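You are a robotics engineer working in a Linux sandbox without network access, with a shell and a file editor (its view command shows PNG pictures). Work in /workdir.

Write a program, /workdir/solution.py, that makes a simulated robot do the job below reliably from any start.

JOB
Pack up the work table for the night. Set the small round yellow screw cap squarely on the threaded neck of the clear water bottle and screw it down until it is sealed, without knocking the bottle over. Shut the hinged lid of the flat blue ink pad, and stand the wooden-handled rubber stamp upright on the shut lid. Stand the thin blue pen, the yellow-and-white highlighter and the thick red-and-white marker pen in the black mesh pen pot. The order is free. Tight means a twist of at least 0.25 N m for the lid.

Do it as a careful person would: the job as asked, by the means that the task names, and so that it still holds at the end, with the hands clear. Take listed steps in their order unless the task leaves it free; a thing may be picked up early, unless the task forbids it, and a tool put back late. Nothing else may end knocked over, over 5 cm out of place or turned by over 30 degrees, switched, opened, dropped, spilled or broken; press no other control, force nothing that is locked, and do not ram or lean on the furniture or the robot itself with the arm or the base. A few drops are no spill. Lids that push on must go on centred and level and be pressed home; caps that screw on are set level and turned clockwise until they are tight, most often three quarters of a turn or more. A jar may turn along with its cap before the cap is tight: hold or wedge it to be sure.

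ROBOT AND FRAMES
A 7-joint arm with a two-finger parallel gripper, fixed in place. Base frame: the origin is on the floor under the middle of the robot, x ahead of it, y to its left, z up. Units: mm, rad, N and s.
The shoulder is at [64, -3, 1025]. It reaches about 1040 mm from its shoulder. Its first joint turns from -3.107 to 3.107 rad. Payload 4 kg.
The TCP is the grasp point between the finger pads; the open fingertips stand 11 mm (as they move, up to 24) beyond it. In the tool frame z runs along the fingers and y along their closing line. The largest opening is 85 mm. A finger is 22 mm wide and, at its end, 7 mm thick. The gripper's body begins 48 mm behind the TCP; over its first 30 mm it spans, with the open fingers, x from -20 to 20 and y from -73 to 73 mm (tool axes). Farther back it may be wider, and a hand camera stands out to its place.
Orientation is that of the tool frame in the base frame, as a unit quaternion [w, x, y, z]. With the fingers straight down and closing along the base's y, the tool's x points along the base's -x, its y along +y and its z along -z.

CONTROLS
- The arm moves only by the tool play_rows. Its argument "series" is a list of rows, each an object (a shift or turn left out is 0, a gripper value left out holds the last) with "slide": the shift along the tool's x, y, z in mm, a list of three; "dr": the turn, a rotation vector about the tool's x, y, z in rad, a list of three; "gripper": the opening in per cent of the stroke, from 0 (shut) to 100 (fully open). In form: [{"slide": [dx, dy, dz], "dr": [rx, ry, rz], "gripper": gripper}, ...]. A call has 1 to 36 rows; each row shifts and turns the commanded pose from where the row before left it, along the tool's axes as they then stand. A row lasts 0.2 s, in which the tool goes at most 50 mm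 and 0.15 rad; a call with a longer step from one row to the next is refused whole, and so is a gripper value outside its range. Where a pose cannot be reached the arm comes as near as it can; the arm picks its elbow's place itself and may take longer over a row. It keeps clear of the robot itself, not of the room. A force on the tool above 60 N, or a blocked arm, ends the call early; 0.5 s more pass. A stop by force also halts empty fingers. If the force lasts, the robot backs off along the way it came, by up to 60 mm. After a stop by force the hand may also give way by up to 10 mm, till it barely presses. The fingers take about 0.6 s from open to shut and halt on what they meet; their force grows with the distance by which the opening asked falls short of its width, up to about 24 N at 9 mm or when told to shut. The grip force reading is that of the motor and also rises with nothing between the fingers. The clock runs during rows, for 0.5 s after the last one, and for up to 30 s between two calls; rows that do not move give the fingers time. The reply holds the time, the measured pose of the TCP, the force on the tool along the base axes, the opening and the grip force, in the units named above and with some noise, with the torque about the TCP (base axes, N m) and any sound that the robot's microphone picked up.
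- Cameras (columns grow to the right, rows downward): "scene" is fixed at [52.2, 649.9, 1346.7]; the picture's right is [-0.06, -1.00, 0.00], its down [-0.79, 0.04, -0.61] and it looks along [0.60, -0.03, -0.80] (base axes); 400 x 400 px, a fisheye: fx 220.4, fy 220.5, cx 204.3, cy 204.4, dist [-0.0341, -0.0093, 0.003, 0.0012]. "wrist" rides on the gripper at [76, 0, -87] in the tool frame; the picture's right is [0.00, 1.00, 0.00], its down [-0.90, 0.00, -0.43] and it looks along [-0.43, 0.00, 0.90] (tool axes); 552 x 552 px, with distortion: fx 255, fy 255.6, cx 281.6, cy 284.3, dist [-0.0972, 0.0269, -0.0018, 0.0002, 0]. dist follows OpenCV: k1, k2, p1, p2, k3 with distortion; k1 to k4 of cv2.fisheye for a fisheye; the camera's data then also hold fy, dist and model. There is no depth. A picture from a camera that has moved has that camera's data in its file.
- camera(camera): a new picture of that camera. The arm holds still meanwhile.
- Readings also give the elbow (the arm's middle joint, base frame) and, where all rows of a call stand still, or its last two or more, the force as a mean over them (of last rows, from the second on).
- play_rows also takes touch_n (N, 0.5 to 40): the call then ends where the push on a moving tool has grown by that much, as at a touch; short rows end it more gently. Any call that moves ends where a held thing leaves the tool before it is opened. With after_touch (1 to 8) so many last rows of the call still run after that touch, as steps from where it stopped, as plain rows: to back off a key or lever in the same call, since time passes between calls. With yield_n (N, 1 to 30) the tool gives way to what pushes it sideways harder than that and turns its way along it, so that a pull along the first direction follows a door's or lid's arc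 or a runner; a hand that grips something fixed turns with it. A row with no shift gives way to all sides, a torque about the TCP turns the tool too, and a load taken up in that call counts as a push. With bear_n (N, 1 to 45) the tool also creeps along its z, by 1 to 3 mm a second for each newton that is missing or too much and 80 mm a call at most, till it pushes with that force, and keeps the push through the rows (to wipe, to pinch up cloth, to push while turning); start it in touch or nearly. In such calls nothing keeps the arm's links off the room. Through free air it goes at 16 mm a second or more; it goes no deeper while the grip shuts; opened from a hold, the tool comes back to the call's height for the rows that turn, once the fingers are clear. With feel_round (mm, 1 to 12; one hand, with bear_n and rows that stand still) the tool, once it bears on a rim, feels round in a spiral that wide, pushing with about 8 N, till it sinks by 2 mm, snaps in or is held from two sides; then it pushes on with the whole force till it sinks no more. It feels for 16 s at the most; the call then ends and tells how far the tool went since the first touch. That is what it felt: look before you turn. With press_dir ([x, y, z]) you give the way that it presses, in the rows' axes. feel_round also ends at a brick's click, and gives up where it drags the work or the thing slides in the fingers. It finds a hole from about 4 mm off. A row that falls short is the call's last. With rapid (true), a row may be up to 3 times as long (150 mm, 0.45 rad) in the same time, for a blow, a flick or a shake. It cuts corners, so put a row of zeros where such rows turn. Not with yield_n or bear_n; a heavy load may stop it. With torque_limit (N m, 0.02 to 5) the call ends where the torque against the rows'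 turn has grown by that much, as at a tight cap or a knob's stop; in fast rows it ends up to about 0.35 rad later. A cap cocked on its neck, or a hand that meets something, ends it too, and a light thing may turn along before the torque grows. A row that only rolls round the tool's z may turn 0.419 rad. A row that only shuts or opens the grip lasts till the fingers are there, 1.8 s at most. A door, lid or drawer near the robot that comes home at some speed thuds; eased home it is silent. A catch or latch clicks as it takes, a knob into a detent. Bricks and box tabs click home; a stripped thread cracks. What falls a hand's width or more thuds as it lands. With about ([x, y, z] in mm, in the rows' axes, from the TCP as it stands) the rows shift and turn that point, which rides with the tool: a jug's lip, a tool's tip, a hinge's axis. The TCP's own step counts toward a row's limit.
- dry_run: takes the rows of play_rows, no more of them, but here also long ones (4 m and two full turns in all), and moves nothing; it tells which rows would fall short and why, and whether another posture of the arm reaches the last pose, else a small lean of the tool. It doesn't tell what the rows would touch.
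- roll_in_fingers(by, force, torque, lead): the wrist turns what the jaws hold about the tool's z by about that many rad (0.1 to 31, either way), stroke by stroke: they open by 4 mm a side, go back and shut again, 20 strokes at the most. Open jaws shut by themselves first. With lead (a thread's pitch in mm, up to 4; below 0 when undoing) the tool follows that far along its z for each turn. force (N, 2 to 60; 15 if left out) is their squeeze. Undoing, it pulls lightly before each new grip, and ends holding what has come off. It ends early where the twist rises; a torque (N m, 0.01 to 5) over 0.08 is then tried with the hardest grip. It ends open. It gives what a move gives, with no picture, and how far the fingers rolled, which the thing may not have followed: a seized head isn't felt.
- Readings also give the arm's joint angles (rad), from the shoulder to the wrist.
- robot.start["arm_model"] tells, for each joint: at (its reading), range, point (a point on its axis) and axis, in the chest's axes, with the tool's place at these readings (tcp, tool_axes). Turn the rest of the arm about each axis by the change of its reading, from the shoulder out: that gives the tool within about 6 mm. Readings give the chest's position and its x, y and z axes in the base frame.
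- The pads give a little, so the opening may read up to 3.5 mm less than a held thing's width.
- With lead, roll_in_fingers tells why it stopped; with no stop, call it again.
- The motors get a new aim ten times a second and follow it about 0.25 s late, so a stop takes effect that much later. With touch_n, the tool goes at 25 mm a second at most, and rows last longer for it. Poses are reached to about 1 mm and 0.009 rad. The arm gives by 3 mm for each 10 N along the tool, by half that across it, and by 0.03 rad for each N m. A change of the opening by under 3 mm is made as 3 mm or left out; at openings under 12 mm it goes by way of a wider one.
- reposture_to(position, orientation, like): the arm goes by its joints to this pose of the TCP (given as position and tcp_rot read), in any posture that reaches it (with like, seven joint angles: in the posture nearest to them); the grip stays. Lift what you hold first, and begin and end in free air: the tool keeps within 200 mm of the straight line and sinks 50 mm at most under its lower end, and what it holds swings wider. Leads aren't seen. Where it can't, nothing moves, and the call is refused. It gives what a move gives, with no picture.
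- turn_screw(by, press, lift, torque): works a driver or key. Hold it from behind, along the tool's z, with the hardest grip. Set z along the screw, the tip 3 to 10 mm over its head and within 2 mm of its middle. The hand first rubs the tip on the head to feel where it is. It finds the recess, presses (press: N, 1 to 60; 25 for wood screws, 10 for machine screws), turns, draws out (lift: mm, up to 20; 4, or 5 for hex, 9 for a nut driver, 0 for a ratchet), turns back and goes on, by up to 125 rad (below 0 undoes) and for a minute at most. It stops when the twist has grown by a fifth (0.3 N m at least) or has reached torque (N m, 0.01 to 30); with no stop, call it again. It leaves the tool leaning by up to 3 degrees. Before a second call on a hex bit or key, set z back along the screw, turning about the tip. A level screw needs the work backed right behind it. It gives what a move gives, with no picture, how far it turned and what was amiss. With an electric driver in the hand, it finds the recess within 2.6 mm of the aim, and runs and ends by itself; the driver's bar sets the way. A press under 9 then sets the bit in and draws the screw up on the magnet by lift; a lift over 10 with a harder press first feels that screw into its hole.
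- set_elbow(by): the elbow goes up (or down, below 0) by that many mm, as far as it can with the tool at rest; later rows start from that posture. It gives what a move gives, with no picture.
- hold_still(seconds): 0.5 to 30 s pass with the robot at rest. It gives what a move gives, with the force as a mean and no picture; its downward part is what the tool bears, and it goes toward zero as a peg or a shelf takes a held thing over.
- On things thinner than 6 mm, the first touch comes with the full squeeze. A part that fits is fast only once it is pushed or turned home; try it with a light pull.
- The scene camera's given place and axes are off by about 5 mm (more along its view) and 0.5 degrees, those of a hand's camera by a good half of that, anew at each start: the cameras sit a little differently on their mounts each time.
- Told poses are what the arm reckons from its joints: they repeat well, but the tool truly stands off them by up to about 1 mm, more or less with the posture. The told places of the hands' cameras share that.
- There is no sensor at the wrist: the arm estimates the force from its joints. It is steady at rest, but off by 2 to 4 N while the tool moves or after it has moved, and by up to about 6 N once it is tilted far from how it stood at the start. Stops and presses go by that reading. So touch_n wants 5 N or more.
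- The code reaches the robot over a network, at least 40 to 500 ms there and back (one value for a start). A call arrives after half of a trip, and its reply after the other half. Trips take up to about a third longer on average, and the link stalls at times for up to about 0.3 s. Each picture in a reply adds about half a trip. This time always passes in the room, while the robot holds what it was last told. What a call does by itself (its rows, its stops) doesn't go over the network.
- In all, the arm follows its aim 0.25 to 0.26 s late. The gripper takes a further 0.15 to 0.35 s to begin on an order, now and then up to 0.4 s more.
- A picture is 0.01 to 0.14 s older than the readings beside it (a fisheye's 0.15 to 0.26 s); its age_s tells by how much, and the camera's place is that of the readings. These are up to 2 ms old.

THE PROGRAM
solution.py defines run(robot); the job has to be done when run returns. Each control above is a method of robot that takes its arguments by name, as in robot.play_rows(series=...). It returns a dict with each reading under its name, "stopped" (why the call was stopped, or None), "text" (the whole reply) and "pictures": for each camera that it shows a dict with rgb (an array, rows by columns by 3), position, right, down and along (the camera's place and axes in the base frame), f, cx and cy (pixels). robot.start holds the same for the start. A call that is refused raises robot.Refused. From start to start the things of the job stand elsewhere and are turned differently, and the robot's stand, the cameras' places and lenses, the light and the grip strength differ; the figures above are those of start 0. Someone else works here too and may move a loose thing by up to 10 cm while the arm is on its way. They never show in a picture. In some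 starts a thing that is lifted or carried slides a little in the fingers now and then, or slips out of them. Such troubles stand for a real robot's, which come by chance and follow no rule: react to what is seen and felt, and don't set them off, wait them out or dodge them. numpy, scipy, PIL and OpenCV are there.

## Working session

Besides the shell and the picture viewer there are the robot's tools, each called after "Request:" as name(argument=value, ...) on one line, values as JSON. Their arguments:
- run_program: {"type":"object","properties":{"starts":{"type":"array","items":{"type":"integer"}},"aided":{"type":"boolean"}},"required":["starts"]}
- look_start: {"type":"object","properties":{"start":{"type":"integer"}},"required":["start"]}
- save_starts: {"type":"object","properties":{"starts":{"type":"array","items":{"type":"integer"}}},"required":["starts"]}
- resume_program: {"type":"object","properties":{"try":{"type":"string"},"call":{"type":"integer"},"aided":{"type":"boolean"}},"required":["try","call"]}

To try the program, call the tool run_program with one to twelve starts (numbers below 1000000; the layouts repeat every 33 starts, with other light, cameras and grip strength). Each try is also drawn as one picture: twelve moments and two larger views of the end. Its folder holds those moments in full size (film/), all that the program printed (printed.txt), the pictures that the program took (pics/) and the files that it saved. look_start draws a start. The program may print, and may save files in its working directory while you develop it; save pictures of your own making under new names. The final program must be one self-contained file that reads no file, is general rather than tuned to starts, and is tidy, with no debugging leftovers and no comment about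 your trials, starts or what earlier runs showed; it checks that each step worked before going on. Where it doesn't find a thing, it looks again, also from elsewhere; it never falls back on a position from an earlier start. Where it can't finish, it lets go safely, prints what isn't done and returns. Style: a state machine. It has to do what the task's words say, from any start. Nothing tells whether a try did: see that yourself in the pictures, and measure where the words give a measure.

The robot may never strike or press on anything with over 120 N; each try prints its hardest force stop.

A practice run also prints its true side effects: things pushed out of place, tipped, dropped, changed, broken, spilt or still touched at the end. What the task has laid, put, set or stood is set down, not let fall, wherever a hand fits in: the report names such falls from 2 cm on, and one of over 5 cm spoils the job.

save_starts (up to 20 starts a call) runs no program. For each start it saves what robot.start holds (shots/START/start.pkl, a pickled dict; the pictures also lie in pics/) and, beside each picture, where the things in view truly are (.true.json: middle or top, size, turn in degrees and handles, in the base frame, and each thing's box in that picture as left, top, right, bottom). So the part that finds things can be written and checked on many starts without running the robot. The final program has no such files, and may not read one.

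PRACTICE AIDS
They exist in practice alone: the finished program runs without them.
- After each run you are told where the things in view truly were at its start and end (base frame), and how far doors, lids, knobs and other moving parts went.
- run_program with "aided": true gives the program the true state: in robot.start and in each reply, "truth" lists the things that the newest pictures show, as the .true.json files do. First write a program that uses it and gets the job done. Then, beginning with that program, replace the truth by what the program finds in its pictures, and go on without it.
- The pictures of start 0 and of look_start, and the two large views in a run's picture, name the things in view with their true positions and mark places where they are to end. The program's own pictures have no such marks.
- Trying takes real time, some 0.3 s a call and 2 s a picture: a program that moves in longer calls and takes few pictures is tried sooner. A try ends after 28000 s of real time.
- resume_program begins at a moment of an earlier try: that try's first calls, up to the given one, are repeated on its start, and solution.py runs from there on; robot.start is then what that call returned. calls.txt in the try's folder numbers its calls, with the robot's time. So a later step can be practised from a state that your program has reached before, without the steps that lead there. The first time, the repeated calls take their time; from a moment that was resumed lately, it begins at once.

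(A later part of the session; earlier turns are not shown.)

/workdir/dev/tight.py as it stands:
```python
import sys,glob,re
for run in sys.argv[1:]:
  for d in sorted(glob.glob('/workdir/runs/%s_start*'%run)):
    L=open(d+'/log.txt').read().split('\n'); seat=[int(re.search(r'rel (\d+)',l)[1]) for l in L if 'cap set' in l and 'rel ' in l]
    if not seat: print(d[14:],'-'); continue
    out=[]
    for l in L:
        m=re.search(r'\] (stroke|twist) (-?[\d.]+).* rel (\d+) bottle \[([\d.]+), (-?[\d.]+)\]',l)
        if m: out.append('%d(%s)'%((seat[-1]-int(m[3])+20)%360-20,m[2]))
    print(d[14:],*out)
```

Request:
run_program(starts=[309,295,303,305,258,222], aided=true)

```text
start 309: the program ran to its end; ended at 462 s after 284 calls; force stops 0; side effects: none; picture: runs/064_start309/film.png
truly, at the start (base frame, mm): water bottle middle [784.0, 201.0, 886.0], turned -150.0 degrees; ink pad lid middle [469.0, 429.0, 822.0], turned to 110.0 degrees (shut 0.0, open 180.0); rubber stamp middle [650.0, 206.0, 817.0], turned 128.0 degrees; ink pad middle [520.0, 444.0, 786.0], turned 106.0 degrees; pen middle [474.0, 6.0, 785.0], turned 110.0 degrees; pen pot middle [714.0, 88.0, 829.0], turned 19.0 degrees; highlighter middle [590.0, -97.0, 788.0], turned 0.0 degrees; marker pen middle [491.0, -151.0, 789.0], turned 0.0 degrees; marker pen cap middle [492.0, -99.0, 789.0], turned 0.0 degrees; lid middle [560.0, 200.0, 786.0], turned -90.0 degrees; highlighter cap middle [591.0, -50.0, 788.0], turned 0.0 degrees
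truly, at the end (base frame, mm): water bottle middle [769.0, 207.0, 886.0], turned -115.0 degrees; ink pad lid middle [469.0, 429.0, 822.0], turned to 110.0 degrees (shut 0.0, open 180.0); rubber stamp middle [650.0, 206.0, 817.0], turned 128.0 degrees; ink pad middle [520.0, 444.0, 786.0], turned 106.0 degrees; pen middle [474.0, 6.0, 785.0], turned 110.0 degrees; pen pot middle [714.0, 88.0, 829.0], turned 19.0 degrees; highlighter middle [590.0, -97.0, 788.0], turned 0.0 degrees; marker pen middle [491.0, -151.0, 789.0], turned 0.0 degrees; lid middle [769.0, 207.0, 990.0], turned 37.0 degrees; poetry book cover middle [780.0, 416.0, 811.0], turned to -0.0 degrees (shut 0.0, open 180.0); book middle [780.0, 412.0, 795.0], turned -90.0 degrees; book label middle [932.0, 400.0, 780.0], turned -90.0 degrees; sponge middle [975.0, 235.0, 796.0]; paste tub lid middle [1015.0, 370.0, 826.0], turned -90.0 degrees; paste tub middle [1015.0, 370.0, 804.0], turned -90.0 degrees; highlighter cap middle [591.0, -50.0, 788.0], turned 0.0 degrees
truly, parts that move: ink pad lid turns from 0 (shut) to 180 (open) degrees: 110 at the start, 110 to 110 on the way, 110 at the end; poetry book cover turns from 0 (shut) to 180 (open) degrees: -0 at the start, -0 to -0 on the way, -0 at the end; left table drawer slides from 0 (shut) to 330 (open) mm: 0 at the start, 0 to 0 on the way, 0 at the end; middle table drawer slides from 0 (shut) to 330 (open) mm: 0 at the start, 0 to 0 on the way, 0 at the end; desk fan vanes turns from 0 (shut) to 180 (open) degrees: -0 at the start, -0 to -0 on the way, -0 at the end
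The cap binds and takes the bottle along under the hardest press; twist at rest: 0.26 N m.

start 295: the program ran to its end; ended at 535 s after 271 calls; force stops 0; side effects: water was pushed out of place; picture: runs/064_start295/film.png
truly, at the start (base frame, mm): water bottle middle [794.0, 243.0, 886.0], turned -92.0 degrees; ink pad lid middle [469.0, 426.0, 822.0], turned to 110.0 degrees (shut 0.0, open 180.0); rubber stamp middle [634.0, 276.0, 817.0], turned -173.0 degrees; ink pad middle [522.0, 423.0, 786.0], turned 86.0 degrees; pen middle [684.0, 95.0, 785.0], turned 90.0 degrees; pen pot middle [793.0, 112.0, 829.0], turned 168.0 degrees; highlighter middle [590.0, -47.0, 788.0], turned 0.0 degrees; marker pen middle [491.0, -101.0, 789.0], turned 0.0 degrees
truly, at the end (base frame, mm): water bottle middle [776.0, 231.0, 886.0], turned -58.0 degrees; ink pad lid middle [469.0, 426.0, 822.0], turned to 110.0 degrees (shut 0.0, open 180.0); rubber stamp middle [634.0, 276.0, 817.0], turned -173.0 degrees; ink pad middle [522.0, 423.0, 786.0], turned 86.0 degrees; pen middle [684.0, 95.0, 785.0], turned 90.0 degrees; pen pot middle [793.0, 112.0, 829.0], turned 168.0 degrees; highlighter middle [590.0, -47.0, 788.0], turned 0.0 degrees; marker pen middle [491.0, -101.0, 789.0], turned 0.0 degrees; lid middle [776.0, 231.0, 990.0], turned 117.0 degrees; poetry book cover middle [780.0, 466.0, 811.0], turned to -0.0 degrees (shut 0.0, open 180.0); book middle [780.0, 462.0, 795.0], turned -90.0 degrees; highlighter cap middle [591.0, 0.0, 788.0], turned 0.0 degrees; sponge middle [975.0, 285.0, 796.0]; spray bottle trigger middle [967.0, -16.0, 1005.0], turned to -0.0 degrees (shut 0.0, open 20.0); book label middle [932.0,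 450.0, 780.0], turned -90.0 degrees; pencil middle [965.0, 110.0, 784.0], turned -81.0 degrees
truly, parts that move: ink pad lid turns from 0 (shut) to 180 (open) degrees: 110 at the start, 110 to 110 on the way, 110 at the end; poetry book cover turns from 0 (shut) to 180 (open) degrees: -0 at the start, -0 to -0 on the way, -0 at the end; middle table drawer slides from 0 (shut) to 330 (open) mm: 0 at the start, 0 to 0 on the way, 0 at the end; desk fan vanes turns from 0 (shut) to 180 (open) degrees: -0 at the start, -0 to -0 on the way, -0 at the end; desk fan speed dial turns from 0 (shut) to 120 (open) degrees: 0 at the start, 0 to 0 on the way, 0 at the end; spray bottle trigger turns from 0 (shut) to 20 (open) degrees: -0 at the start, -0 to -0 on the way, -0 at the end
The cap binds and takes the bottle along under the hardest press; twist at rest: 0.25 N m.

start 303: the program ran to its end; ended at 283 s after 157 calls; force stops 0; side effects: none; picture: runs/064_start303/film.png
truly, at the start (base frame, mm): water bottle middle [461.0, 219.0, 886.0], turned 136.0 degrees; ink pad lid middle [403.0, 391.0, 822.0], turned to 110.0 degrees (shut 0.0, open 180.0); rubber stamp middle [747.0, 250.0, 817.0], turned 160.0 degrees; ink pad middle [457.0, 394.0, 786.0], turned 93.0 degrees; pen middle [518.0, 84.0, 785.0], turned 63.0 degrees; pen pot middle [764.0, 37.0, 829.0], turned -175.0 degrees; highlighter middle [590.0, -47.0, 788.0], turned 0.0 degrees; marker pen middle [491.0, -101.0, 789.0], turned 0.0 degrees; marker pen cap middle [492.0, -49.0, 789.0], turned 0.0 degrees; highlighter cap middle [591.0, 0.0, 788.0], turned 0.0 degrees; lid middle [560.0, 250.0, 786.0], turned -90.0 degrees
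truly, at the end (base frame, mm): water bottle middle [463.0, 219.0, 886.0], turned 101.0 degrees; ink pad lid middle [403.0, 391.0, 822.0], turned to 110.0 degrees (shut 0.0, open 180.0); rubber stamp middle [747.0, 250.0, 817.0], turned 160.0 degrees; ink pad middle [457.0, 394.0, 786.0], turned 93.0 degrees; pen middle [518.0, 84.0, 785.0], turned 63.0 degrees; pen pot middle [764.0, 37.0, 829.0], turned -175.0 degrees; highlighter middle [590.0, -47.0, 788.0], turned 0.0 degrees; marker pen middle [491.0, -101.0, 789.0], turned 0.0 degrees; lid middle [463.0, 219.0, 990.0], turned 93.0 degrees; marker pen cap middle [492.0, -49.0, 789.0], turned 0.0 degrees; highlighter cap middle [591.0, 0.0, 788.0], turned 0.0 degrees
truly, parts that move: ink pad lid turns from 0 (shut) to 180 (open) degrees: 110 at the start, 110 to 110 on the way, 110 at the end; poetry book cover turns from 0 (shut) to 180 (open) degrees: -0 at the start, -0 to -0 on the way, -0 at the end; middle table drawer slides from 0 (shut) to 330 (open) mm: 0 at the start, 0 to 0 on the way, 0 at the end; left table drawer slides from 0 (shut) to 330 (open) mm: 0 at the start, 0 to 0 on the way, 0 at the end
The cap binds and takes the bottle along under the hardest press; twist at rest: 0.29 N m.

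start 305: the program ran to its end; ended at 249 s after 157 calls; force stops 0; side effects: none; picture: runs/064_start305/film.png
truly, at the start (base frame, mm): water bottle middle [611.0, -13.0, 886.0], turned 116.0 degrees; ink pad lid middle [486.0, 357.0, 822.0], turned to 110.0 degrees (shut 0.0, open 180.0); rubber stamp middle [812.0, 74.0, 817.0], turned -73.0 degrees; ink pad middle [539.0, 349.0, 786.0], turned 81.0 degrees; pen middle [445.0, 82.0, 785.0], turned -114.0 degrees; pen pot middle [655.0, 154.0, 829.0], turned -37.0 degrees; highlighter middle [540.0, -97.0, 788.0], turned 0.0 degrees; marker pen middle [441.0, -151.0, 789.0], turned 0.0 degrees
truly, at the end (base frame, mm): water bottle middle [607.0, -9.0, 886.0], turned 81.0 degrees; ink pad lid middle [486.0, 357.0, 822.0], turned to 110.0 degrees (shut 0.0, open 180.0); rubber stamp middle [812.0, 74.0, 817.0], turned -73.0 degrees; ink pad middle [539.0, 349.0, 786.0], turned 81.0 degrees; pen middle [445.0, 82.0, 785.0], turned -114.0 degrees; pen pot middle [655.0, 154.0, 829.0], turned -37.0 degrees; highlighter middle [540.0, -97.0, 788.0], turned 0.0 degrees; marker pen middle [441.0, -151.0, 789.0], turned 0.0 degrees; lid middle [607.0, -9.0, 990.0], turned 174.0 degrees; highlighter cap middle [541.0, -50.0, 788.0], turned 0.0 degrees; marker pen cap middle [442.0, -99.0, 789.0], turned 0.0 degrees; kitchen scale tare button middle [644.0, -225.0, 799.0], slid to -0.0 (shut 0.0, open 2.0); kitchen scale middle [730.0, -170.0, 789.0], turned -90.0 degrees; middle table drawer middle [548.0, -25.0, 657.0], slid to 0.0 (shut 0.0, open 330.0); spray bottle trigger middle [917.0, -66.0, 1005.0], turned to -0.0 degrees (shut 0.0, open 20.0)
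truly, parts that move: ink pad lid turns from 0 (shut) to 180 (open) degrees: 110 at the start, 110 to 110 on the way, 110 at the end; poetry book cover turns from 0 (shut) to 180 (open) degrees: -0 at the start, -0 to -0 on the way, -0 at the end; spray bottle trigger turns from 0 (shut) to 20 (open) degrees: -0 at the start, -0 to -0 on the way, -0 at the end; middle table drawer slides from 0 (shut) to 330 (open) mm: 0 at the start, 0 to 0 on the way, 0 at the end; left table drawer slides from 0 (shut) to 330 (open) mm: 0 at the start, 0 to 0 on the way, 0 at the end; kitchen scale tare button slides from 0 (shut) to 2 (open) mm: -0 at the start, -0 to -0 on the way, -0 at the end
The cap binds and takes the bottle along under the hardest press; twist at rest: 0.36 N m.

start 258: the program ran to its end; ended at 286 s after 162 calls; force stops 0; side effects: none; picture: runs/064_start258/film.png
truly, at the start (base frame, mm): water bottle middle [450.0, 365.0, 886.0], turned -58.0 degrees; ink pad lid middle [324.0, 495.0, 822.0], turned to 110.0 degrees (shut 0.0, open 180.0); rubber stamp middle [419.0, 175.0, 817.0], turned 32.0 degrees; ink pad middle [370.0, 523.0, 786.0], turned 121.0 degrees; pen middle [530.0, 55.0, 785.0], turned 7.0 degrees; pen pot middle [718.0, 124.0, 829.0], turned 50.0 degrees; highlighter middle [490.0, -47.0, 788.0], turned 0.0 degrees; marker pen middle [391.0, -101.0, 789.0], turned 0.0 degrees; lid middle [460.0, 250.0, 786.0], turned -90.0 degrees; marker pen cap middle [392.0, -49.0, 789.0], turned 0.0 degrees; highlighter cap middle [491.0, 0.0, 788.0], turned 0.0 degrees
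truly, at the end (base frame, mm): water bottle middle [443.0, 369.0, 886.0], turned -93.0 degrees; ink pad lid middle [324.0, 495.0, 822.0], turned to 110.0 degrees (shut 0.0, open 180.0); rubber stamp middle [419.0, 175.0, 817.0], turned 32.0 degrees; ink pad middle [370.0, 523.0, 786.0], turned 121.0 degrees; pen middle [530.0, 55.0, 785.0], turned 7.0 degrees; pen pot middle [718.0, 124.0, 829.0], turned 50.0 degrees; highlighter middle [490.0, -47.0, 788.0], turned 0.0 degrees; marker pen middle [391.0, -101.0, 789.0], turned 0.0 degrees; lid middle [443.0, 369.0, 990.0], turned 114.0 degrees; highlighter cap middle [491.0, 0.0, 788.0], turned 0.0 degrees
truly, parts that move: ink pad lid turns from 0 (shut) to 180 (open) degrees: 110 at the start, 110 to 110 on the way, 110 at the end; poetry book cover turns from 0 (shut) to 180 (open) degrees: -0 at the start, -0 to -0 on the way, -0 at the end; spray bottle trigger turns from 0 (shut) to 20 (open) degrees: -0 at the start, -0 to -0 on the way, -0 at the end; desk fan vanes turns from 0 (shut) to 180 (open) degrees: -0 at the start, -0 to -0 on the way, -0 at the end; middle table drawer slides from 0 (shut) to 330 (open) mm: 0 at the start, 0 to 0 on the way, 0 at the end; left table drawer slides from 0 (shut) to 330 (open) mm: 0 at the start, 0 to 0 on the way, 0 at the end
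The cap binds and takes the bottle along under the hardest press; twist at rest: 0.42 N m.

start 222: the program ran to its end; ended at 253 s after 157 calls; force stops 0; side effects: none; picture: runs/064_start222/film.png
truly, at the start (base frame, mm): water bottle middle [524.0, 78.0, 886.0], turned 116.0 degrees; ink pad lid middle [418.0, 476.0, 822.0], turned to 110.0 degrees (shut 0.0, open 180.0); rubber stamp middle [673.0, 336.0, 817.0], turned 30.0 degrees; ink pad middle [432.0, 424.0, 786.0], turned 16.0 degrees; pen middle [363.0, 69.0, 785.0], turned 91.0 degrees; pen pot middle [680.0, 94.0, 829.0], turned 21.0 degrees; highlighter middle [540.0, -47.0, 788.0], turned 0.0 degrees; marker pen middle [441.0, -101.0, 789.0], turned 0.0 degrees
truly, at the end (base frame, mm): water bottle middle [524.0, 86.0, 886.0], turned 81.0 degrees; ink pad lid middle [418.0, 476.0, 822.0], turned to 110.0 degrees (shut 0.0, open 180.0); rubber stamp middle [673.0, 336.0, 817.0], turned 30.0 degrees; ink pad middle [432.0, 424.0, 786.0], turned 16.0 degrees; pen middle [363.0, 69.0, 785.0], turned 91.0 degrees; pen pot middle [680.0, 94.0, 829.0], turned 21.0 degrees; highlighter middle [540.0, -47.0, 788.0], turned 0.0 degrees; marker pen middle [441.0, -101.0, 789.0], turned 0.0 degrees; lid middle [524.0, 86.0, 990.0], turned 94.0 degrees; marker pen cap middle [442.0, -49.0, 789.0], turned 0.0 degrees; highlighter cap middle [541.0, 0.0, 788.0], turned 0.0 degrees; kitchen scale tare button middle [644.0, -175.0, 799.0], slid to -0.0 (shut 0.0, open 2.0); kitchen scale middle [730.0, -120.0, 789.0], turned -90.0 degrees
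truly, parts that move: ink pad lid turns from 0 (shut) to 180 (open) degrees: 110 at the start, 110 to 110 on the way, 110 at the end; poetry book cover turns from 0 (shut) to 180 (open) degrees: -0 at the start, -0 to -0 on the way, -0 at the end; spray bottle trigger turns from 0 (shut) to 20 (open) degrees: -0 at the start, -0 to -0 on the way, -0 at the end; kitchen scale tare button slides from 0 (shut) to 2 (open) mm: -0 at the start, -0 to -0 on the way, -0 at the end
The cap binds and takes the bottle along under the hardest press; twist at rest: 0.35 N m.
```

```bash
cd /workdir && python3 dev/tight.py 064 | cut -c1-330; grep -H -E "slide|cap set|STOPPED|lowered" runs/064_start*/log.txt | cut -c10-190; for s in 309 295; do echo "--- $s"; grep -E "twist" runs/064_start$s/log.txt | cut -c1-100 ; done
```

```text
064_start222 215(3.80) 271(0.00) 270(0.45) 270(0.41) 270(0.35)
064_start258 208(3.80) 270(0.00) 269(0.33) 270(0.36) 270(0.42)
064_start295 42(0.80) 92(0.00) 142(0.00) 192(0.00) 241(0.00) 267(0.00) 270(0.00) 270(0.00) 270(0.21) 270(0.22) 270(0.24) 270(0.25)
064_start303 212(3.80) 270(0.00) 270(0.26) 270(0.25) 270(0.29)
064_start305 215(3.80) 270(0.00) 270(0.39) 270(0.38) 270(0.36)
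064_start309 41(0.80) 92(0.00) 142(0.00) 192(0.00) 241(0.00) 267(0.00) 270(0.00) 270(0.00) 271(0.27) 270(0.25) 270(0.29) 271(0.26)
start222/log.txt:[88] lowered True [-0.32,-0.33,0.1] [0.7,-1.6,2.1]
start222/log.txt:[88] slide 0.10 [-1.25,0.48,-0.03] [-0.98,0.]
start222/log.txt:[94] cap set True [-0.31,0.43,-6.7] [-0.3,-1.4,2.] rel 283 bottle [524.0, 79.0] yaw 116 tilt 0 cap [524.0, 79.0, 993.0] tilt 0 []
start258/log.txt:[102] lowered True [0.21,-0.08,-0.] [0.2,-0.9,1.]
start258/log.txt:[102] slide -0.00 [1.81,0.21,0.03] [1.96,-0.]
start258/log.txt:[107] cap set True [-0.02,0.23,-0.1] [0.8,-1.2,0.6] rel 117 bottle [450.0, 365.0] yaw -58 tilt 0 cap [449.0, 366.0, 999.0] tilt 0 []
start258/log.txt:[113] cap set True [0.78,-0.77,-6.5] [0.6,-0.5,1.3] rel 117 bottle [449.0, 365.0] yaw -58 tilt 0 cap [450.0, 365.0, 993.0] tilt 0 []
start295/log.txt:[113] lowered True [0.,-0.02,-0.4] [-0.9,-1.4,1.2]
start295/log.txt:[113] slide -0.40 [-1.06,1.46,-0.05] [0.08,0.05]
start295/log.txt:[122] cap set True [-0.1,-0.44,-6.3] [-0.3,-1.3,-0.1] rel 85 bottle [793.0, 242.0] yaw -92 tilt 0 cap [794.0, 243.0, 993.0] tilt 0 []
start303/log.txt:[98] lowered True [0.5,-0.01,-0.] [-0.3,-1.5,2.]
start303/log.txt:[98] slide -0.00 [-0.9,0.06,0.1] [-0.85,-0.]
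start303/log.txt:[104] cap set True [0.67,0.06,-6.3] [-2.1,-1.6,-0.2] rel 262 bottle [463.0, 218.0] yaw 136 tilt 0 cap [462.0, 219.0, 993.0] tilt 0 []
start305/log.txt:[86] lowered True [0.5,-0.05,-0.] [-0.5,-2.7,-1.8]
start305/log.txt:[86] slide -0.00 [-0.1,2.23,-0.06] [1.51,-0.01]
start305/log.txt:[92] cap set True [-0.53,-0.15,-6.7] [-2.,-0.6,-0.4] rel 3 bottle [610.0, -13.0] yaw 116 tilt 0 cap [610.0, -13.0, 993.0] tilt 0 []
start309/log.txt:[101] lowered True [-0.08,-0.44,-0.] [0.,1.2,-0.2]
start309/log.txt:[101] slide -0.00 [0.74,-0.07,0.05] [0.52,0.22]
start309/log.txt:[107] cap set True [-1.49,-0.06,-6.7] [0.8,0.,0.9] rel 63 bottle [783.0, 201.0] yaw -150 tilt 0 cap [783.0, 201.0, 993.0] tilt 0 []
--- 309
[166] twist 0.00 0 [784.9,202.2,996.7] rel 331 bottle [783.0, 201.0] yaw -150 tilt 0 cap [783.0, 201
[194] twist 0.00 0 [784.5,202.,996.7] rel 281 bottle [782.0, 201.0] yaw -151 tilt 0 cap [782.0, 201.
[222] twist 0.00 0 [784.5,201.5,996.7] rel 231 bottle [782.0, 201.0] yaw -152 tilt 0 cap [782.0, 201
[252] twist 0.00 0 [784.6,201.2,996.7] rel 182 bottle [782.0, 200.0] yaw -154 tilt 0 cap [782.0, 200
[280] twist 0.00 3 [782.5,202.4,996.7] rel 156 bottle [780.0, 202.0] yaw -178 tilt 0 cap [780.0, 202
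[309] twist 0.00 6 [780.7,203.1,996.7] rel 153 bottle [779.0, 202.0] yaw 135 tilt 0 cap [779.0, 202.
[339] twist 0.00 9 [778.3,203.4,996.7] rel 153 bottle [776.0, 203.0] yaw 85 tilt 0 cap [776.0, 203.0
[366] twist 0.27 12 [777.4,204.6,996.7] rel 152 bottle [775.0, 204.0] yaw 36 tilt 0 cap [775.0, 204.
[394] twist 0.25 15 [775.2,205.3,996.7] rel 153 bottle [773.0, 205.0] yaw -15 tilt 0 cap [773.0, 205
[423] twist 0.29 18 [772.9,206.8,996.7] rel 153 bottle [771.0, 206.0] yaw -65 tilt 0 cap [771.0, 206
[453] twist 0.26 21 [771.1,208.2,996.7] rel 152 bottle [769.0, 207.0] yaw -115 tilt 0 cap [769.0, 20
--- 295
[190] twist 0.00 0 [793.5,242.8,997.1] rel 353 bottle [793.0, 242.0] yaw -93 tilt 0 cap [793.0, 242.
[221] twist 0.00 0 [793.1,243.2,997.1] rel 303 bottle [793.0, 242.0] yaw -94 tilt 0 cap [793.0, 242.
[253] twist 0.00 0 [793.1,242.7,997.1] rel 253 bottle [793.0, 242.0] yaw -95 tilt 0 cap [793.0, 242.
[289] twist 0.00 0 [792.8,242.4,997.1] rel 204 bottle [792.0, 242.0] yaw -96 tilt 0 cap [792.0, 242.
[320] twist 0.00 3 [791.,242.,997.1] rel 178 bottle [790.0, 242.0] yaw -120 tilt 0 cap [790.0, 242.0
[353] twist 0.00 6 [788.2,241.8,997.1] rel 175 bottle [788.0, 241.0] yaw -167 tilt 0 cap [788.0, 241
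[386] twist 0.00 9 [786.4,240.3,997.1] rel 175 bottle [786.0, 240.0] yaw 143 tilt 0 cap [786.0, 240.
[419] twist 0.21 12 [783.5,239.,997.1] rel 175 bottle [783.0, 238.0] yaw 93 tilt 0 cap [783.0, 238.0
[454] twist 0.22 15 [781.4,236.3,997.1] rel 175 bottle [781.0, 236.0] yaw 43 tilt 0 cap [781.0, 236.
[488] twist 0.24 18 [778.5,233.1,997.1] rel 175 bottle [778.0, 233.0] yaw -8 tilt 0 cap [778.0, 233.
[523] twist 0.25 21 [776.2,231.2,997.1] rel 175 bottle [776.0, 231.0] yaw -58 tilt 0 cap [776.0, 231
```

```bash
cd /workdir && sed -n 225,262p src/80_job.py && grep -n "def tighten_cap" src/80_job.py && sed -n '/def tighten_cap/,$p' src/80_job.py
```

```text
            stop = start.shifted(length * ahead)
            poses = [start.backed(110.0), start.raised(45.0), start, start.towards(stop, 0.5), stop, stop.backed(60.0)]
            plans.append(Plan(poses, cost + 2.0 * abs(tilt) + abs(math.cos(heading - direction))))
    return plans


# ---------------------------------------------------------------------------- the job

TASKS = {PAD: "shutting the ink pad", STAMP: "standing the stamp on the pad",
         **{pen: f"standing the {pen.name} in the pot" for pen in PENS}, CAP: "sealing the bottle"}
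GOALS = {PAD: PAD, CAP: BOTTLE, STAMP: PAD, **dict.fromkeys(PENS, POT)}
TRIES = 12
TIGHT = 0.25
PALM_FORCE = 48.0
THREAD_PITCH, THREAD_TURN = 4.0, 1.5 * math.pi
SEAT_TRIES = 28


class Job:
    """The state machine. Each state is a method that does one step, checks it and returns the next state.

    survey -> choose -> shut_lid
                     -> pick -> set_cap -> screw_cap -> tighten_cap
                             -> set_stamp, stand_pen, or put_down (to turn it over or to grip it better)
                             -> nudge (where it cannot be gripped)
                     -> search (for a thing that is not where it was), recheck (when a task keeps failing)
                     -> review, when nothing is left to do
    Each branch leads back to choose; a Trouble in any state leads there by way of recover.
    """

    def __init__(self, robot):
        self.scene = Scene(robot)
        self.arm = self.scene.arm
        self.task = None
        self.retry = None
        self.done = set()
        self.failures = dict.fromkeys([None, *TASKS], 0)
        self.rechecks = dict.fromkeys(TASKS, 0)
704:    def tighten_cap(self):
    def tighten_cap(self):
        """Turn the cap with the palm, pressing so hard that the table holds the bottle until the cap is tight.

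        The twist is reckoned from what is felt while the cap still runs free, or else from what is felt in the air.
        A bottle that turns along creeps over the table, so the strokes are counted.
        """
        arm, scene = self.arm, self.scene
        arm.open_to(STROKE)
        plan = scene.approach(BOTTLE, lambda: palm_ways(scene), without=[BOTTLE])
        correction = scene.pinpoint(BOTTLE, plan.poses[:3])
        (point, span), look = plan.detail, plan.poses[2]
        top = first_top = scene.place(BOTTLE, SEALED_TOP)
        in_air, running, binding, twist = [], [], [], 0.0
        for _ in range(math.ceil((max(THREAD_TURN - self.screwed, 0.0) + 5.5) / span)):
            idle, felt, gain = self.palm_stroke(Pose.putting(point, top, look.R), point, span)
            self.screwed += span
            in_air.append(idle)
            (running if self.screwed < THREAD_TURN - 0.25 else binding).extend(felt)
            arm.move(look)
            arm.rest()
            if not scene.track(BOTTLE, [scene.photograph()]):
                scene.lose(BOTTLE, top)
                raise Trouble("the cap is not seen on the bottle")
            top = scene.place(BOTTLE, SEALED_TOP) + correction
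            if len(binding) >= 12:
                twist = gain * (np.mean(binding[-12:]) - np.mean(running or in_air))
            say("twist", twist, len(binding), top, rel_yaw(self))  #DEV
            if DEV.get("all"): continue  #DEV
            if twist > TIGHT:
                print(f"The cap is tight: it holds a twist of {twist:.2f} N m.")
                return self.finish_task
        if twist > TIGHT / 2 or apart(top, first_top) > 6.0:
            print(f"The cap binds and takes the bottle along under the hardest press; twist at rest: {twist:.2f} N m.")
            return self.finish_task
        self.failures[CAP] += TRIES // 3
        raise Trouble("the twist on the cap stays too low")

    def palm_stroke(self, start, point, span):
        """One stroke of the palm. Return the twist felt in the air, those felt late in the stroke, and their gain.

        At arm's length the full force can be kept only while the hand moves; the twist is felt at a lesser one.
        The table's hold on the bottle is in proportion to the force, and so the gain is the ratio of the two.
        """
        arm = self.arm
        arm.move(start.backed(70.0))
        if arm.feel_to(start.raised(12.0), force=7.0, step=5.0):
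            raise Trouble("a finger came down on something")
        arm.move_exactly(start.raised(12.0))
        arm.rest()
        idle = arm.twist(point)
        if not arm.feel_to(arm.aim.raised(-32.0), step=1.5) or abs(arm.pose.p[2] - start.p[2] + 2.0) > 7.0:
            raise Trouble("the palm does not meet the cap as it should")
        start = start.raised(arm.pose.p[2] - start.p[2])
        steady = min(PALM_FORCE, GREATEST_LAG / np.linalg.norm(self.scene.planner.kinematics.give(arm.q, point)[0]))
        full = max(steady, DEV.get("full", PALM_FORCE - 5.0))
        stops, twists = np.linspace(0.7 * span, 0.97 * span, round(3.0 * span)), []
        course = [*np.linspace((0.0, 0.0), (0.15 * span, steady), 11)[1:]]
        for angle in np.linspace(0.15 * span, stops[0], 1 + round(5.5 * span))[1:]:
            course.append((angle, full if 0.3 * span < angle < stops[0] else (full + steady) / 2))
        course.append((stops[0] + 0.03, steady))
        for part in [course] + [[(angle, steady)] for angle in stops[1:]]:
            if arm.play(self.twisting(start, point, part)):
                break
            twists.append(arm.twist(point))
        else:
            say("palm", steady, arm.force, arm.pose.to_base(point) - start.to_base(point), idle, np.array(twists))  #DEV
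            arm.play(self.twisting(start, point, np.linspace((stops[-1], steady), (span, 0.0), 9)[1:]))
        arm.withdraw(12.0 * UP, 5.0)
        arm.move(start.raised(12.0))
        arm.move(start.backed(60.0))
        return idle, twists, full / steady


def run(robot):
    Job(robot).run()
```

```bash
cd /workdir && cat dev/build.py && cat dev/ed.py && cat dev/xc.py && wc -l src/*.py && ls runs 2>/dev/null | tail -3; ls
```

```text
import glob,sys,re
final='final' in sys.argv
extra=[a for a in sys.argv[1:] if a.endswith('.py')]
parts=[open(f).read() for f in sorted(glob.glob('/workdir/src/*.py'))]
s=''.join(parts)
if final: s=''.join(l for l in s.splitlines(True) if not l.rstrip().endswith('#DEV'))
else: s+='\n\n'+open('/workdir/dev/debug.py').read()+''.join('\n\n'+open(f).read() for f in extra)
out='/workdir/solution.py' if 'lib' not in sys.argv else '/workdir/dev/sol.py'
open(out,'w').write(s.rstrip('\n')+'\n'); compile(s,'solution.py','exec'); print('built',out,len(s.splitlines()),'lines')
def path(f): return f if f.startswith('/') else '/workdir/src/'+f+('' if f.endswith('.py') else '.py')
def sub(f,a,b,n=1):
    f=path(f); s=open(f).read(); assert s.count(a)==n,(f,a,s.count(a)); open(f,'w').write(s.replace(a,b))
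def between(f,a,b,new):
    f=path(f); s=open(f).read(); assert s.count(a)==1,(f,a,s.count(a)); i=s.index(a); j=s.index(b,i+1) if b else len(s); open(f,'w').write(s[:i]+new+s[j:])
DEV["rel"]=1
DEV["tasks"]=["cap"]
DEV["full"]=51.0
DEV["all"]=1
    28 src/00_head.py
    90 src/10_geometry.py
   215 src/20_arm.py
   177 src/30_planner.py
   149 src/40_camera.py
   127 src/50_things.py
   200 src/60_finding.py
   361 src/70_scene.py
   778 src/80_job.py
  2125 total
064_start303
064_start305
064_start309
bak
dev
pics
runs
shots
solution.py
src
src_v1
start0
tab.py
```

```bash
cd /workdir && sed -n 262,704p src/80_job.py
```

```text
        self.rechecks = dict.fromkeys(TASKS, 0)
        self.forms = {PAD: PAD, BOTTLE: BOTTLE, POT: POT}
        self.screwed = 0.0
        self.span = 0.0

    def run(self):
        state = self.survey
        while state:
            say("==", state.__name__, self.task.name if self.task else "")  #DEV
            try:
                state = state()
            except Trouble as trouble:
                print(f"Trouble with {TASKS.get(self.task, 'looking round')}: {trouble}.")
                say("TROUBLE", trouble)  #DEV
                self.failures[self.task] += 1
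                state = self.recover if self.failures[self.task] < TRIES + 3 else None
                if DEV.get("stop"): return  #DEV
        self.let_go()
        for task, words in TASKS.items():
            if task.name not in DEV.get("tasks", [task.name]): continue  #DEV
            if task not in self.done:
                print(f"Not done: {words}.")

    # ---- choosing what to do

    def survey(self):
        scene = self.scene
        views = scene.survey()
        for thing in (BOTTLE, POT, *TASKS):
            scene.accept(thing, search([thing], views, scene.table, WORK_MIDDLE, WORK_REACH))
        scene.free_places = [seen.pose.p for thing, seen in scene.known.items() if thing.width]
        if not scene.free_places:
            raise Trouble("none of the loose things is to be seen")
        scene.clutter.note_views(views, scene.table, scene.posts())
        scene.planner.front = min(seen.x for seen in scene.known.values()) + 20.0
        return self.choose

    def choose(self):
        scene = self.scene
        if not scene.free_places:
            return self.survey if self.failures[None] < 3 else None
        if self.task and self.task not in self.done and self.failures[self.task] // 3 > self.rechecks[self.task]:
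            return self.recheck
        tasks = [task for task in TASKS if task not in self.done and self.failures[task] < TRIES
                 and (task is not STAMP or PAD in self.done)]
        tasks = [task for task in tasks if task.name in DEV.get("tasks", [task.name])]  #DEV
        if not tasks:
            self.task = None
            return self.review if self.failures[None] < 3 else None
        self.task = min(tasks, key=lambda task: self.failures[task] // 3)
        if self.missing():
            return self.search
        if self.task is PAD:
            return self.shut_lid
        return self.tighten_cap if self.task is CAP and self.forms[BOTTLE] is CAPPED_BOTTLE else self.pick

    def needed(self):
        """The things whose places have to be known for the task."""
        if self.task is CAP and self.forms[BOTTLE] is CAPPED_BOTTLE:
            return [BOTTLE]
        return list(dict.fromkeys([GOALS[self.task], self.task]))

    def missing(self):
        return [thing for thing in self.needed() if thing not in self.scene.known]

    def possible_forms(self, thing):
        settled = thing is POT or thing is PAD and PAD in self.done
        return [self.forms[thing]] if settled else FORMS.get(thing, [thing])

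    def change_form(self, thing, form):
        self.forms[thing] = form
        self.scene.known[thing] = replace(self.scene.known[thing], form=form)

    def note_form(self, thing):
        if thing in self.forms:
            self.forms[thing] = self.scene.known[thing].form

    def search(self):
        scene, thing = self.scene, self.missing()[0]
        if thing in PENS and thing in scene.lost and apart(scene.lost[thing], scene.place(POT)) < 100.0:
            if thing in scene.look_into_pot():
                return self.finish_task
        if not scene.locate(thing, self.possible_forms(thing)):
            if thing is CAP:
                scene.lose(BOTTLE, scene.place(BOTTLE))
            raise Trouble(f"the {thing.name} is not to be seen")
        self.note_form(thing)
        return self.choose

    def recheck(self):
        """Look closely at the things of a task that keeps failing: they may not be as they seemed."""
        scene = self.scene
        self.rechecks[self.task] = self.failures[self.task] // 3
        for thing in self.needed():
            forms = self.possible_forms(thing)
            if thing in scene.known and not scene.inspect(thing, forms, scene.known[thing]):
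                scene.lose(thing, scene.place(thing))
            if thing in scene.known or scene.locate(thing, forms):
                self.note_form(thing)
        return self.choose

    def finish_task(self):
        self.done.add(self.task)
        return self.choose

    def review(self):
        """Look once more at all that was done, and take up again what does not hold."""
        scene = self.scene
        if CAP in self.done and not scene.track(BOTTLE, scene.look_round(scene.place(BOTTLE, SEALED_TOP), 220.0)):
            scene.lose(BOTTLE, scene.place(BOTTLE))
            return self.take_up_again([CAP])
        if STAMP in self.done and not self.stamp_stands():
            return self.take_up_again([STAMP])
        pens = self.done.intersection(PENS)
        if pens and POT not in scene.known and not scene.locate(POT, self.possible_forms(POT)):
            raise Trouble("the pen pot is not to be seen")
        absent = pens and pens - scene.look_into_pot()
        for pen in absent:
            scene.lose(pen, scene.place(POT))
        return self.take_up_again(absent) if absent else None

    def take_up_again(self, tasks):
        for task in tasks:
            self.done.remove(task)
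            self.failures[task] += 1
        return self.choose

    def recover(self):
        """Get the hand clear. What is still held gets one more try and is then put down; what has slipped is lost."""
        arm, scene = self.arm, self.scene
        arm.carrying = False
        if scene.hold:
            arm.rest(1.0)
            arm.carrying = arm.width > EMPTY
            if not arm.carrying:
                scene.lose(self.task, arm.pose.to_base(scene.hold.pose.p))
                scene.hold = None
        elif arm.opening == 0.0 and arm.width > EMPTY:
            arm.open_to(min(arm.width + 16.0, STROKE))
        in_pot = self.task in PENS and scene.hold and POT in scene.known and apart(arm.pose.p, scene.place(POT)) < 70.0
        rise = scene.table + (280.0 if in_pot or self.near_bottle() else 110.0) - arm.pose.p[2]
        if rise > 0.0:
            arm.withdraw(rise * UP)
        if not scene.hold:
            return self.choose
        retry, self.retry = self.retry, self.put_down
        return retry if GOALS[self.task] in scene.known else self.put_down

    def near_bottle(self):
        return BOTTLE in self.scene.known and apart(self.arm.pose.p, self.scene.place(BOTTLE)) < 50.0

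    def let_go(self):
        """Should a thing still be held at the end, lower it onto whatever is below and let go."""
        arm = self.arm
        if self.scene.hold:
            arm.carrying = False
            arm.feel_to(arm.aim.raised(self.scene.table - arm.aim.p[2]), step=5.0)
            arm.open_to(self.scene.hold.form.width + 20.0)
            arm.withdraw(100.0 * UP)

    # ---- picking up and setting down

    def deliveries(self, form):
        """For a thing held in this form: how to plan the next step, what that is meant to touch, and its state."""
        righting = (righting_ways, [], self.put_down)
        if self.task is CAP:
            return [(cap_ways, [BOTTLE], self.set_cap)] if form is CAP else [righting]
        if self.task is STAMP:
            return [(stamp_ways, [PAD], self.set_stamp), righting]
        return [(pen_ways, [POT], self.stand_pen)]

    def touched(self):
        """What the fingers need not keep off when they go for the thing: itself, and the pad if it lies on that."""
        raised = self.scene.known[self.task].support > self.scene.table + 10.0
        return [self.task, PAD] if raised and PAD in self.done else [self.task]

    def pick_ways(self):
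        """Grasps that suit the next step as well. Failing those, any grasp, to move the thing to a better place."""
        scene, seen = self.scene, self.scene.known[self.task]
        plans, best = [], np.inf
        for cost, poses in sorted(grasps(seen), key=lambda group: group[0]):
            if best < cost + 2.0:
                break
            if not scene.rank([Plan(pick_path(grasp)) for grasp in poses], self.touched()):
                continue
            plans += [Plan(pick_path(grasp), cost + 30.0, self.put_down) for grasp in poses]
            hold = Hold(seen, poses[0])
            for choice, (ways, goal, state) in enumerate(self.deliveries(seen.form)):
                onward = scene.rank(ways(scene, hold), [self.task, *goal], hold)
                if onward:
                    paths = [path for grasp in poses for path in centring_paths(grasp, seen.pose.p)] \
                        if seen.form is CAP else map(pick_path, poses)
                    direct = [Plan(path, cost + onward[0].cost + 4.0 * choice, state) for path in paths]
                    best = min([best] + [plan.cost for plan in scene.rank(direct, self.touched())[:1]])
                    plans += direct
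        return plans

    def pick(self):
        arm, scene, thing = self.arm, self.scene, self.task
        arm.open_to(thing.width + 21.0)
        try:
            plan = scene.approach(thing, self.pick_ways, self.touched())
        except NoWay:
            return self.nudge
        rise = self.come_down(plan.poses[2])
        *poses, lifted, away = (pose.raised(rise) for pose in plan.poses[2:])
        if len(poses) > 1:
            self.centre_cap(poses)
        else:
            self.grip()
        scene.hold, arm.carrying, self.retry = Hold(scene.known.pop(thing), arm.pose), True, plan.detail
        scene.photograph()
        arm.move(lifted, 10.0)
        arm.move(away)
        return plan.detail

    def come_down(self, grasp):
        """Lower the open fingers round the thing, and return how much higher than planned they have to stay.

        Where they are to end close over what the thing lies on, they touch that first, to learn its height.
        """
        arm, scene = self.arm, self.scene
        support = scene.known[self.task].support
        low = lowest_tip(grasp, self.task.width) < support + 4.0
        goal = grasp.raised(support - lowest_tip(grasp, arm.opening)) if low else grasp
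        arm.move_exactly(grasp.raised(28.0))
        scene.confirm(self.task)
        touched = (arm.feel_to(goal.raised(7.0), force=7.0, step=5.0)
                   or arm.feel_to(goal.raised(-16.0 if low else 0.0), step=1.5))
        rise = arm.pose.p[2] - goal.p[2]
        say("came down", touched, rise, arm.force)  #DEV
        if rise > 5.0:
            scene.lose(self.task, goal.p)
            scene.clutter.note_touch(arm.pose.to_base(finger_balls(arm.opening)[:4, :3]))
            raise Trouble("a finger came down on something")
        if touched and low and abs(support - scene.table) < 0.1:
            scene.note_table(support + rise)
        elif touched and not low:
            rise += 3.0
        arm.move_exactly(grasp.raised(rise))
        return rise

    def grip(self):
        self.arm.shut()
        say("grip", self.arm.width, self.arm.force)  #DEV
        if not -4.5 < self.arm.width - self.task.width < 3.5:
            self.scene.lose(self.task, self.arm.pose.p)
            raise Trouble("the fingers did not close on it squarely")

    def centre_cap(self, poses):
        """Grip the cap twice, at right angles, so that it ends centred in the hand both ways."""
        arm, scene = self.arm, self.scene
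        self.grip()
        first = arm.pose
        arm.open_to(CAP.width + 18.0)
        for pose in poses[1:]:
            arm.move(pose)
        arm.move_exactly(poses[-1])
        self.grip()
        lines = np.array([first.R[:, 1], arm.pose.R[:, 1], UP])
        x, y, _ = np.linalg.solve(lines, np.sum(lines * [first.p, arm.pose.p, scene.known[CAP].pose.p], axis=1))
        scene.known[CAP] = replace(scene.known[CAP], x=x, y=y)

    def lower(self, stand, slack):
        """Lower the held thing until it touches, which has to be within slack of the pose stand."""
        arm = self.arm
        touched = arm.feel_to(stand.raised(8.0), step=5.0) or arm.feel_to(stand.raised(-20.0), step=1.5)
        say("lowered", touched, arm.pose.p - stand.p, arm.force)  #DEV
        if not touched or abs(arm.pose.p[2] - stand.p[2]) > slack:
            raise Trouble("it did not touch down where it should")

    def release(self, away):
        """Let go of what stands on its support, and draw the hand away by this shift."""
        arm, scene = self.arm, self.scene
        scene.lose(self.task, arm.pose.to_base(scene.hold.pose.p))
        opening, scene.hold = scene.hold.form.width + 14.0, None
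        arm.open_to(opening)
        arm.withdraw(away)

    def put_down(self):
        """Set the held thing on the table, nearer to upright if that can be done, to take it up again from there."""
        arm, scene, hold = self.arm, self.scene, self.scene.hold
        plan = scene.go(righting_ways(scene, hold) + table_ways(scene, hold, hold.form))
        self.lower(plan.poses[1], 20.0)
        left = hold.left_at(arm.pose, plan.detail, scene.table)
        self.release(40.0 * UP)
        scene.known[self.task] = left
        self.failures[self.task] += plan.detail is hold.form
        return self.choose

    def nudge(self):
        """Push the thing to where it can be gripped, and look for it there."""
        arm, scene, thing = self.arm, self.scene, self.task
        arm.shut()
        _, above, start, _, stop, _ = scene.go(nudge_ways(scene, thing), self.touched()).poses
        arm.move(above)
        place = scene.place(thing)
        scene.lose(thing, place)
        if not arm.feel_to(start.raised(-20.0), step=2.0) or arm.pose.p[2] > start.p[2] + 3.0:
            raise Trouble("the fingers do not get down beside it")
        arm.withdraw(3.5 * UP, 2.0)
        arm.feel_to(arm.aim.shifted(stop.p - start.p), force=10.0, step=4.0)
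        scene.lose(thing, place + arm.pose.p - start.p)
        arm.withdraw(0.1 * (start.p - stop.p))
        arm.withdraw(-60.0 * start.R[:, 2])
        self.failures[thing] += 1
        return self.choose

    # ---- the ink pad and the stamp

    def shut_lid(self):
        """Push the lid over bit by bit, seeing that the pad stays put while the felt is in sight; press it home."""
        arm, scene = self.arm, self.scene
        arm.shut()
        plan = scene.approach(PAD, lambda: lid_ways(scene), without=[PAD])
        _, above, behind, *arc = plan.poses
        arm.move(above)
        if arm.feel_to(behind, force=7.0, step=5.0):
            raise Trouble("the fingers came down on something")
        scene.confirm(PAD)
        arm.clicked = False
        for angle, pose in zip(plan.detail, arc[:-1]):
            if arm.feel_to(pose, force=15.0, step=5.0):
                break
            if angle > 1.2:
                scene.known[PAD] = replace(scene.known[PAD], lid=angle)
                scene.confirm(PAD)
        arm.feel_to(arc[-1].raised(-8.0), step=2.0)
        for force in (20.0, 42.0):
            arm.bear(force, [arm.aim] * 8)
            say("lid pressed", arm.force, lowest_tip(arm.pose, 0.0) - scene.table, arm.clicked)  #DEV
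            if arm.clicked:
                break
        height = lowest_tip(arm.pose, 0.0) - scene.table
        arm.withdraw(50.0 * UP)
        self.change_form(PAD, SHUT_PAD)
        if abs(height - PAD_HEIGHT) > 6.0 or not scene.track(PAD, [scene.overlook(scene.place(PAD), 260.0)]):
            scene.lose(PAD, scene.place(PAD))
            raise Trouble("the lid is not shut")
        return self.finish_task

    def set_stamp(self):
        arm, scene = self.arm, self.scene
        *_, above, stand, _ = scene.approach(PAD, lambda: stamp_ways(scene, scene.hold), without=[PAD]).poses
        arm.move_exactly(above)
        scene.confirm(PAD)
        self.lower(stand, 10.0)
        self.release(-70.0 * stand.R[:, 2])
        self.change_form(PAD, STAMPED_PAD)
        if not self.stamp_stands():
            raise Trouble("the stamp does not stand on the lid")
        return self.finish_task

    def stamp_stands(self):
        """Look whether the stamp stands upright near the middle of the shut lid."""
        scene = self.scene
        views = scene.look_round(scene.place(PAD, 40.0), 250.0)
        scene.lose(STAMP, scene.place(PAD))
        if not scene.track(PAD, views):
            scene.lose(PAD, scene.place(PAD))
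            return False
        return scene.accept(STAMP, search([STAMP], views, scene.table + PAD_HEIGHT, scene.place(PAD), 15.0))

    # ---- the pens

    def stand_pen(self):
        arm, scene = self.arm, self.scene
        plan = scene.approach(POT, lambda: pen_ways(scene, scene.hold), without=[POT])
        heading, spot = plan.detail
        arm.move(plan.poses[1])
        scene.photograph()
        middle, short = pen_standing(scene, scene.hold, heading)
        stand = middle.shifted(spot + short * UP)
        if short > 15.0 or stand.off(plan.poses[3])[1] > 0.25:
            raise Trouble("the pen has slid in the fingers")
        say("spot", spot, stand.R[:, 2], len(scene.in_pot))  #DEV
        arm.move(stand.raised(150.0))
        scene.in_pot = np.vstack([scene.in_pot, spot[:2]])
        self.lower(stand, 15.0)
        scene.confirm(POT, 18.0)
        self.release(-60.0 * stand.R[:, 2])
        self.change_form(POT, FILLED_POT)
        if self.task not in scene.look_into_pot():
            raise Trouble("the pen is not seen in the pot")
        return self.finish_task

    # ---- the cap

    def twisting(self, start, point, course):
        """Rows that turn the hand clockwise about a point of it and press that point down.

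        The course lists (angle from start, force). Each row leads the hand by as much as the arm gives under
        that force, so that nothing pushes the bottle sideways.
        """
        shift, bend = self.scene.planner.kinematics.give(self.arm.q, point)
        turned_to = [(start.swung(-angle * UP, start.to_base(point)), force) for angle, force in course]
        return [Pose(pose.p - force * shift, turn(-force * bend) @ pose.R) for pose, force in turned_to]

    def set_cap(self):
        """Feel for the height of the neck's rim; then lower the cap on the neck, until it sinks past that height.

        For the first touch the cap is set off across the fingers' closing line, so that no fingertip meets the rim.
        """
        arm, scene = self.arm, self.scene
        plan = scene.approach(BOTTLE, lambda: cap_ways(scene, scene.hold), without=[BOTTLE])
        scene.pinpoint(BOTTLE, plan.poses[:3])
        heading, self.span = bearing(plan.poses[4].R[:, 0]), plan.detail
        neck = scene.place(BOTTLE, NECK_TOP + CAP.rest)
        aside = scene.hold.setting(neck + 6.0 * level(heading), heading)
        arm.move(aside.raised(20.0))
        scene.photograph()
        self.lower(aside, 8.0)
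        doubt = -aside.R @ scene.hold.note_touch(arm.pose.p[2] - aside.p[2])
        rim, misses = scene.hold.setting(neck, heading), []
        rim = rim.raised(arm.pose.p[2] - rim.p[2])
        while len(misses) < SEAT_TRIES:
            arm.withdraw(4.0 * UP, 3.0)
            arm.move_exactly(rim.raised(4.0).shifted(likeliest_seat(misses, doubt)), 5.0, within=0.6)
            touched = arm.feel_to(arm.aim.raised(-26.0), step=1.2)
            say("cap set", touched, arm.pose.p - rim.p, arm.force, rel_yaw(self))  #DEV
            if not touched:
                break
            if arm.pose.p[2] < rim.p[2] - 4.2:
                x, y, _ = arm.pose.to_base(scene.hold.pose.p)
                scene.known[BOTTLE] = replace(scene.known[BOTTLE], x=x, y=y)
                return self.screw_cap
            misses.append(arm.pose.p - rim.p)
        raise Trouble("the cap does not sit on the neck")

    def screw_cap(self):
        """Start the cap on its thread with the fingers."""
        arm, scene = self.arm, self.scene
        start, point = arm.pose, scene.hold.pose.p
        course = [(0.0, 5.0), (0.0, 10.0)] + [(angle, 10.0) for angle in np.arange(0.0, self.span, 0.08)]
        rows = self.twisting(start, point, course + [(course[-1][0], force) for force in (5.0, 0.0)])
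        arm.play([row.raised(-THREAD_PITCH * min(i * 0.08, self.span) / (2 * math.pi)) for i, row in enumerate(rows)])
        say("stroke", self.span, arm.pose.to_base(point) - scene.place(BOTTLE, CAP.rest), arm.force, rel_yaw(self))  #DEV
        self.screwed = self.span
        self.change_form(BOTTLE, CAPPED_BOTTLE)
        self.release(-60.0 * arm.pose.R[:, 2])
        return self.tighten_cap

    def tighten_cap(self):
```

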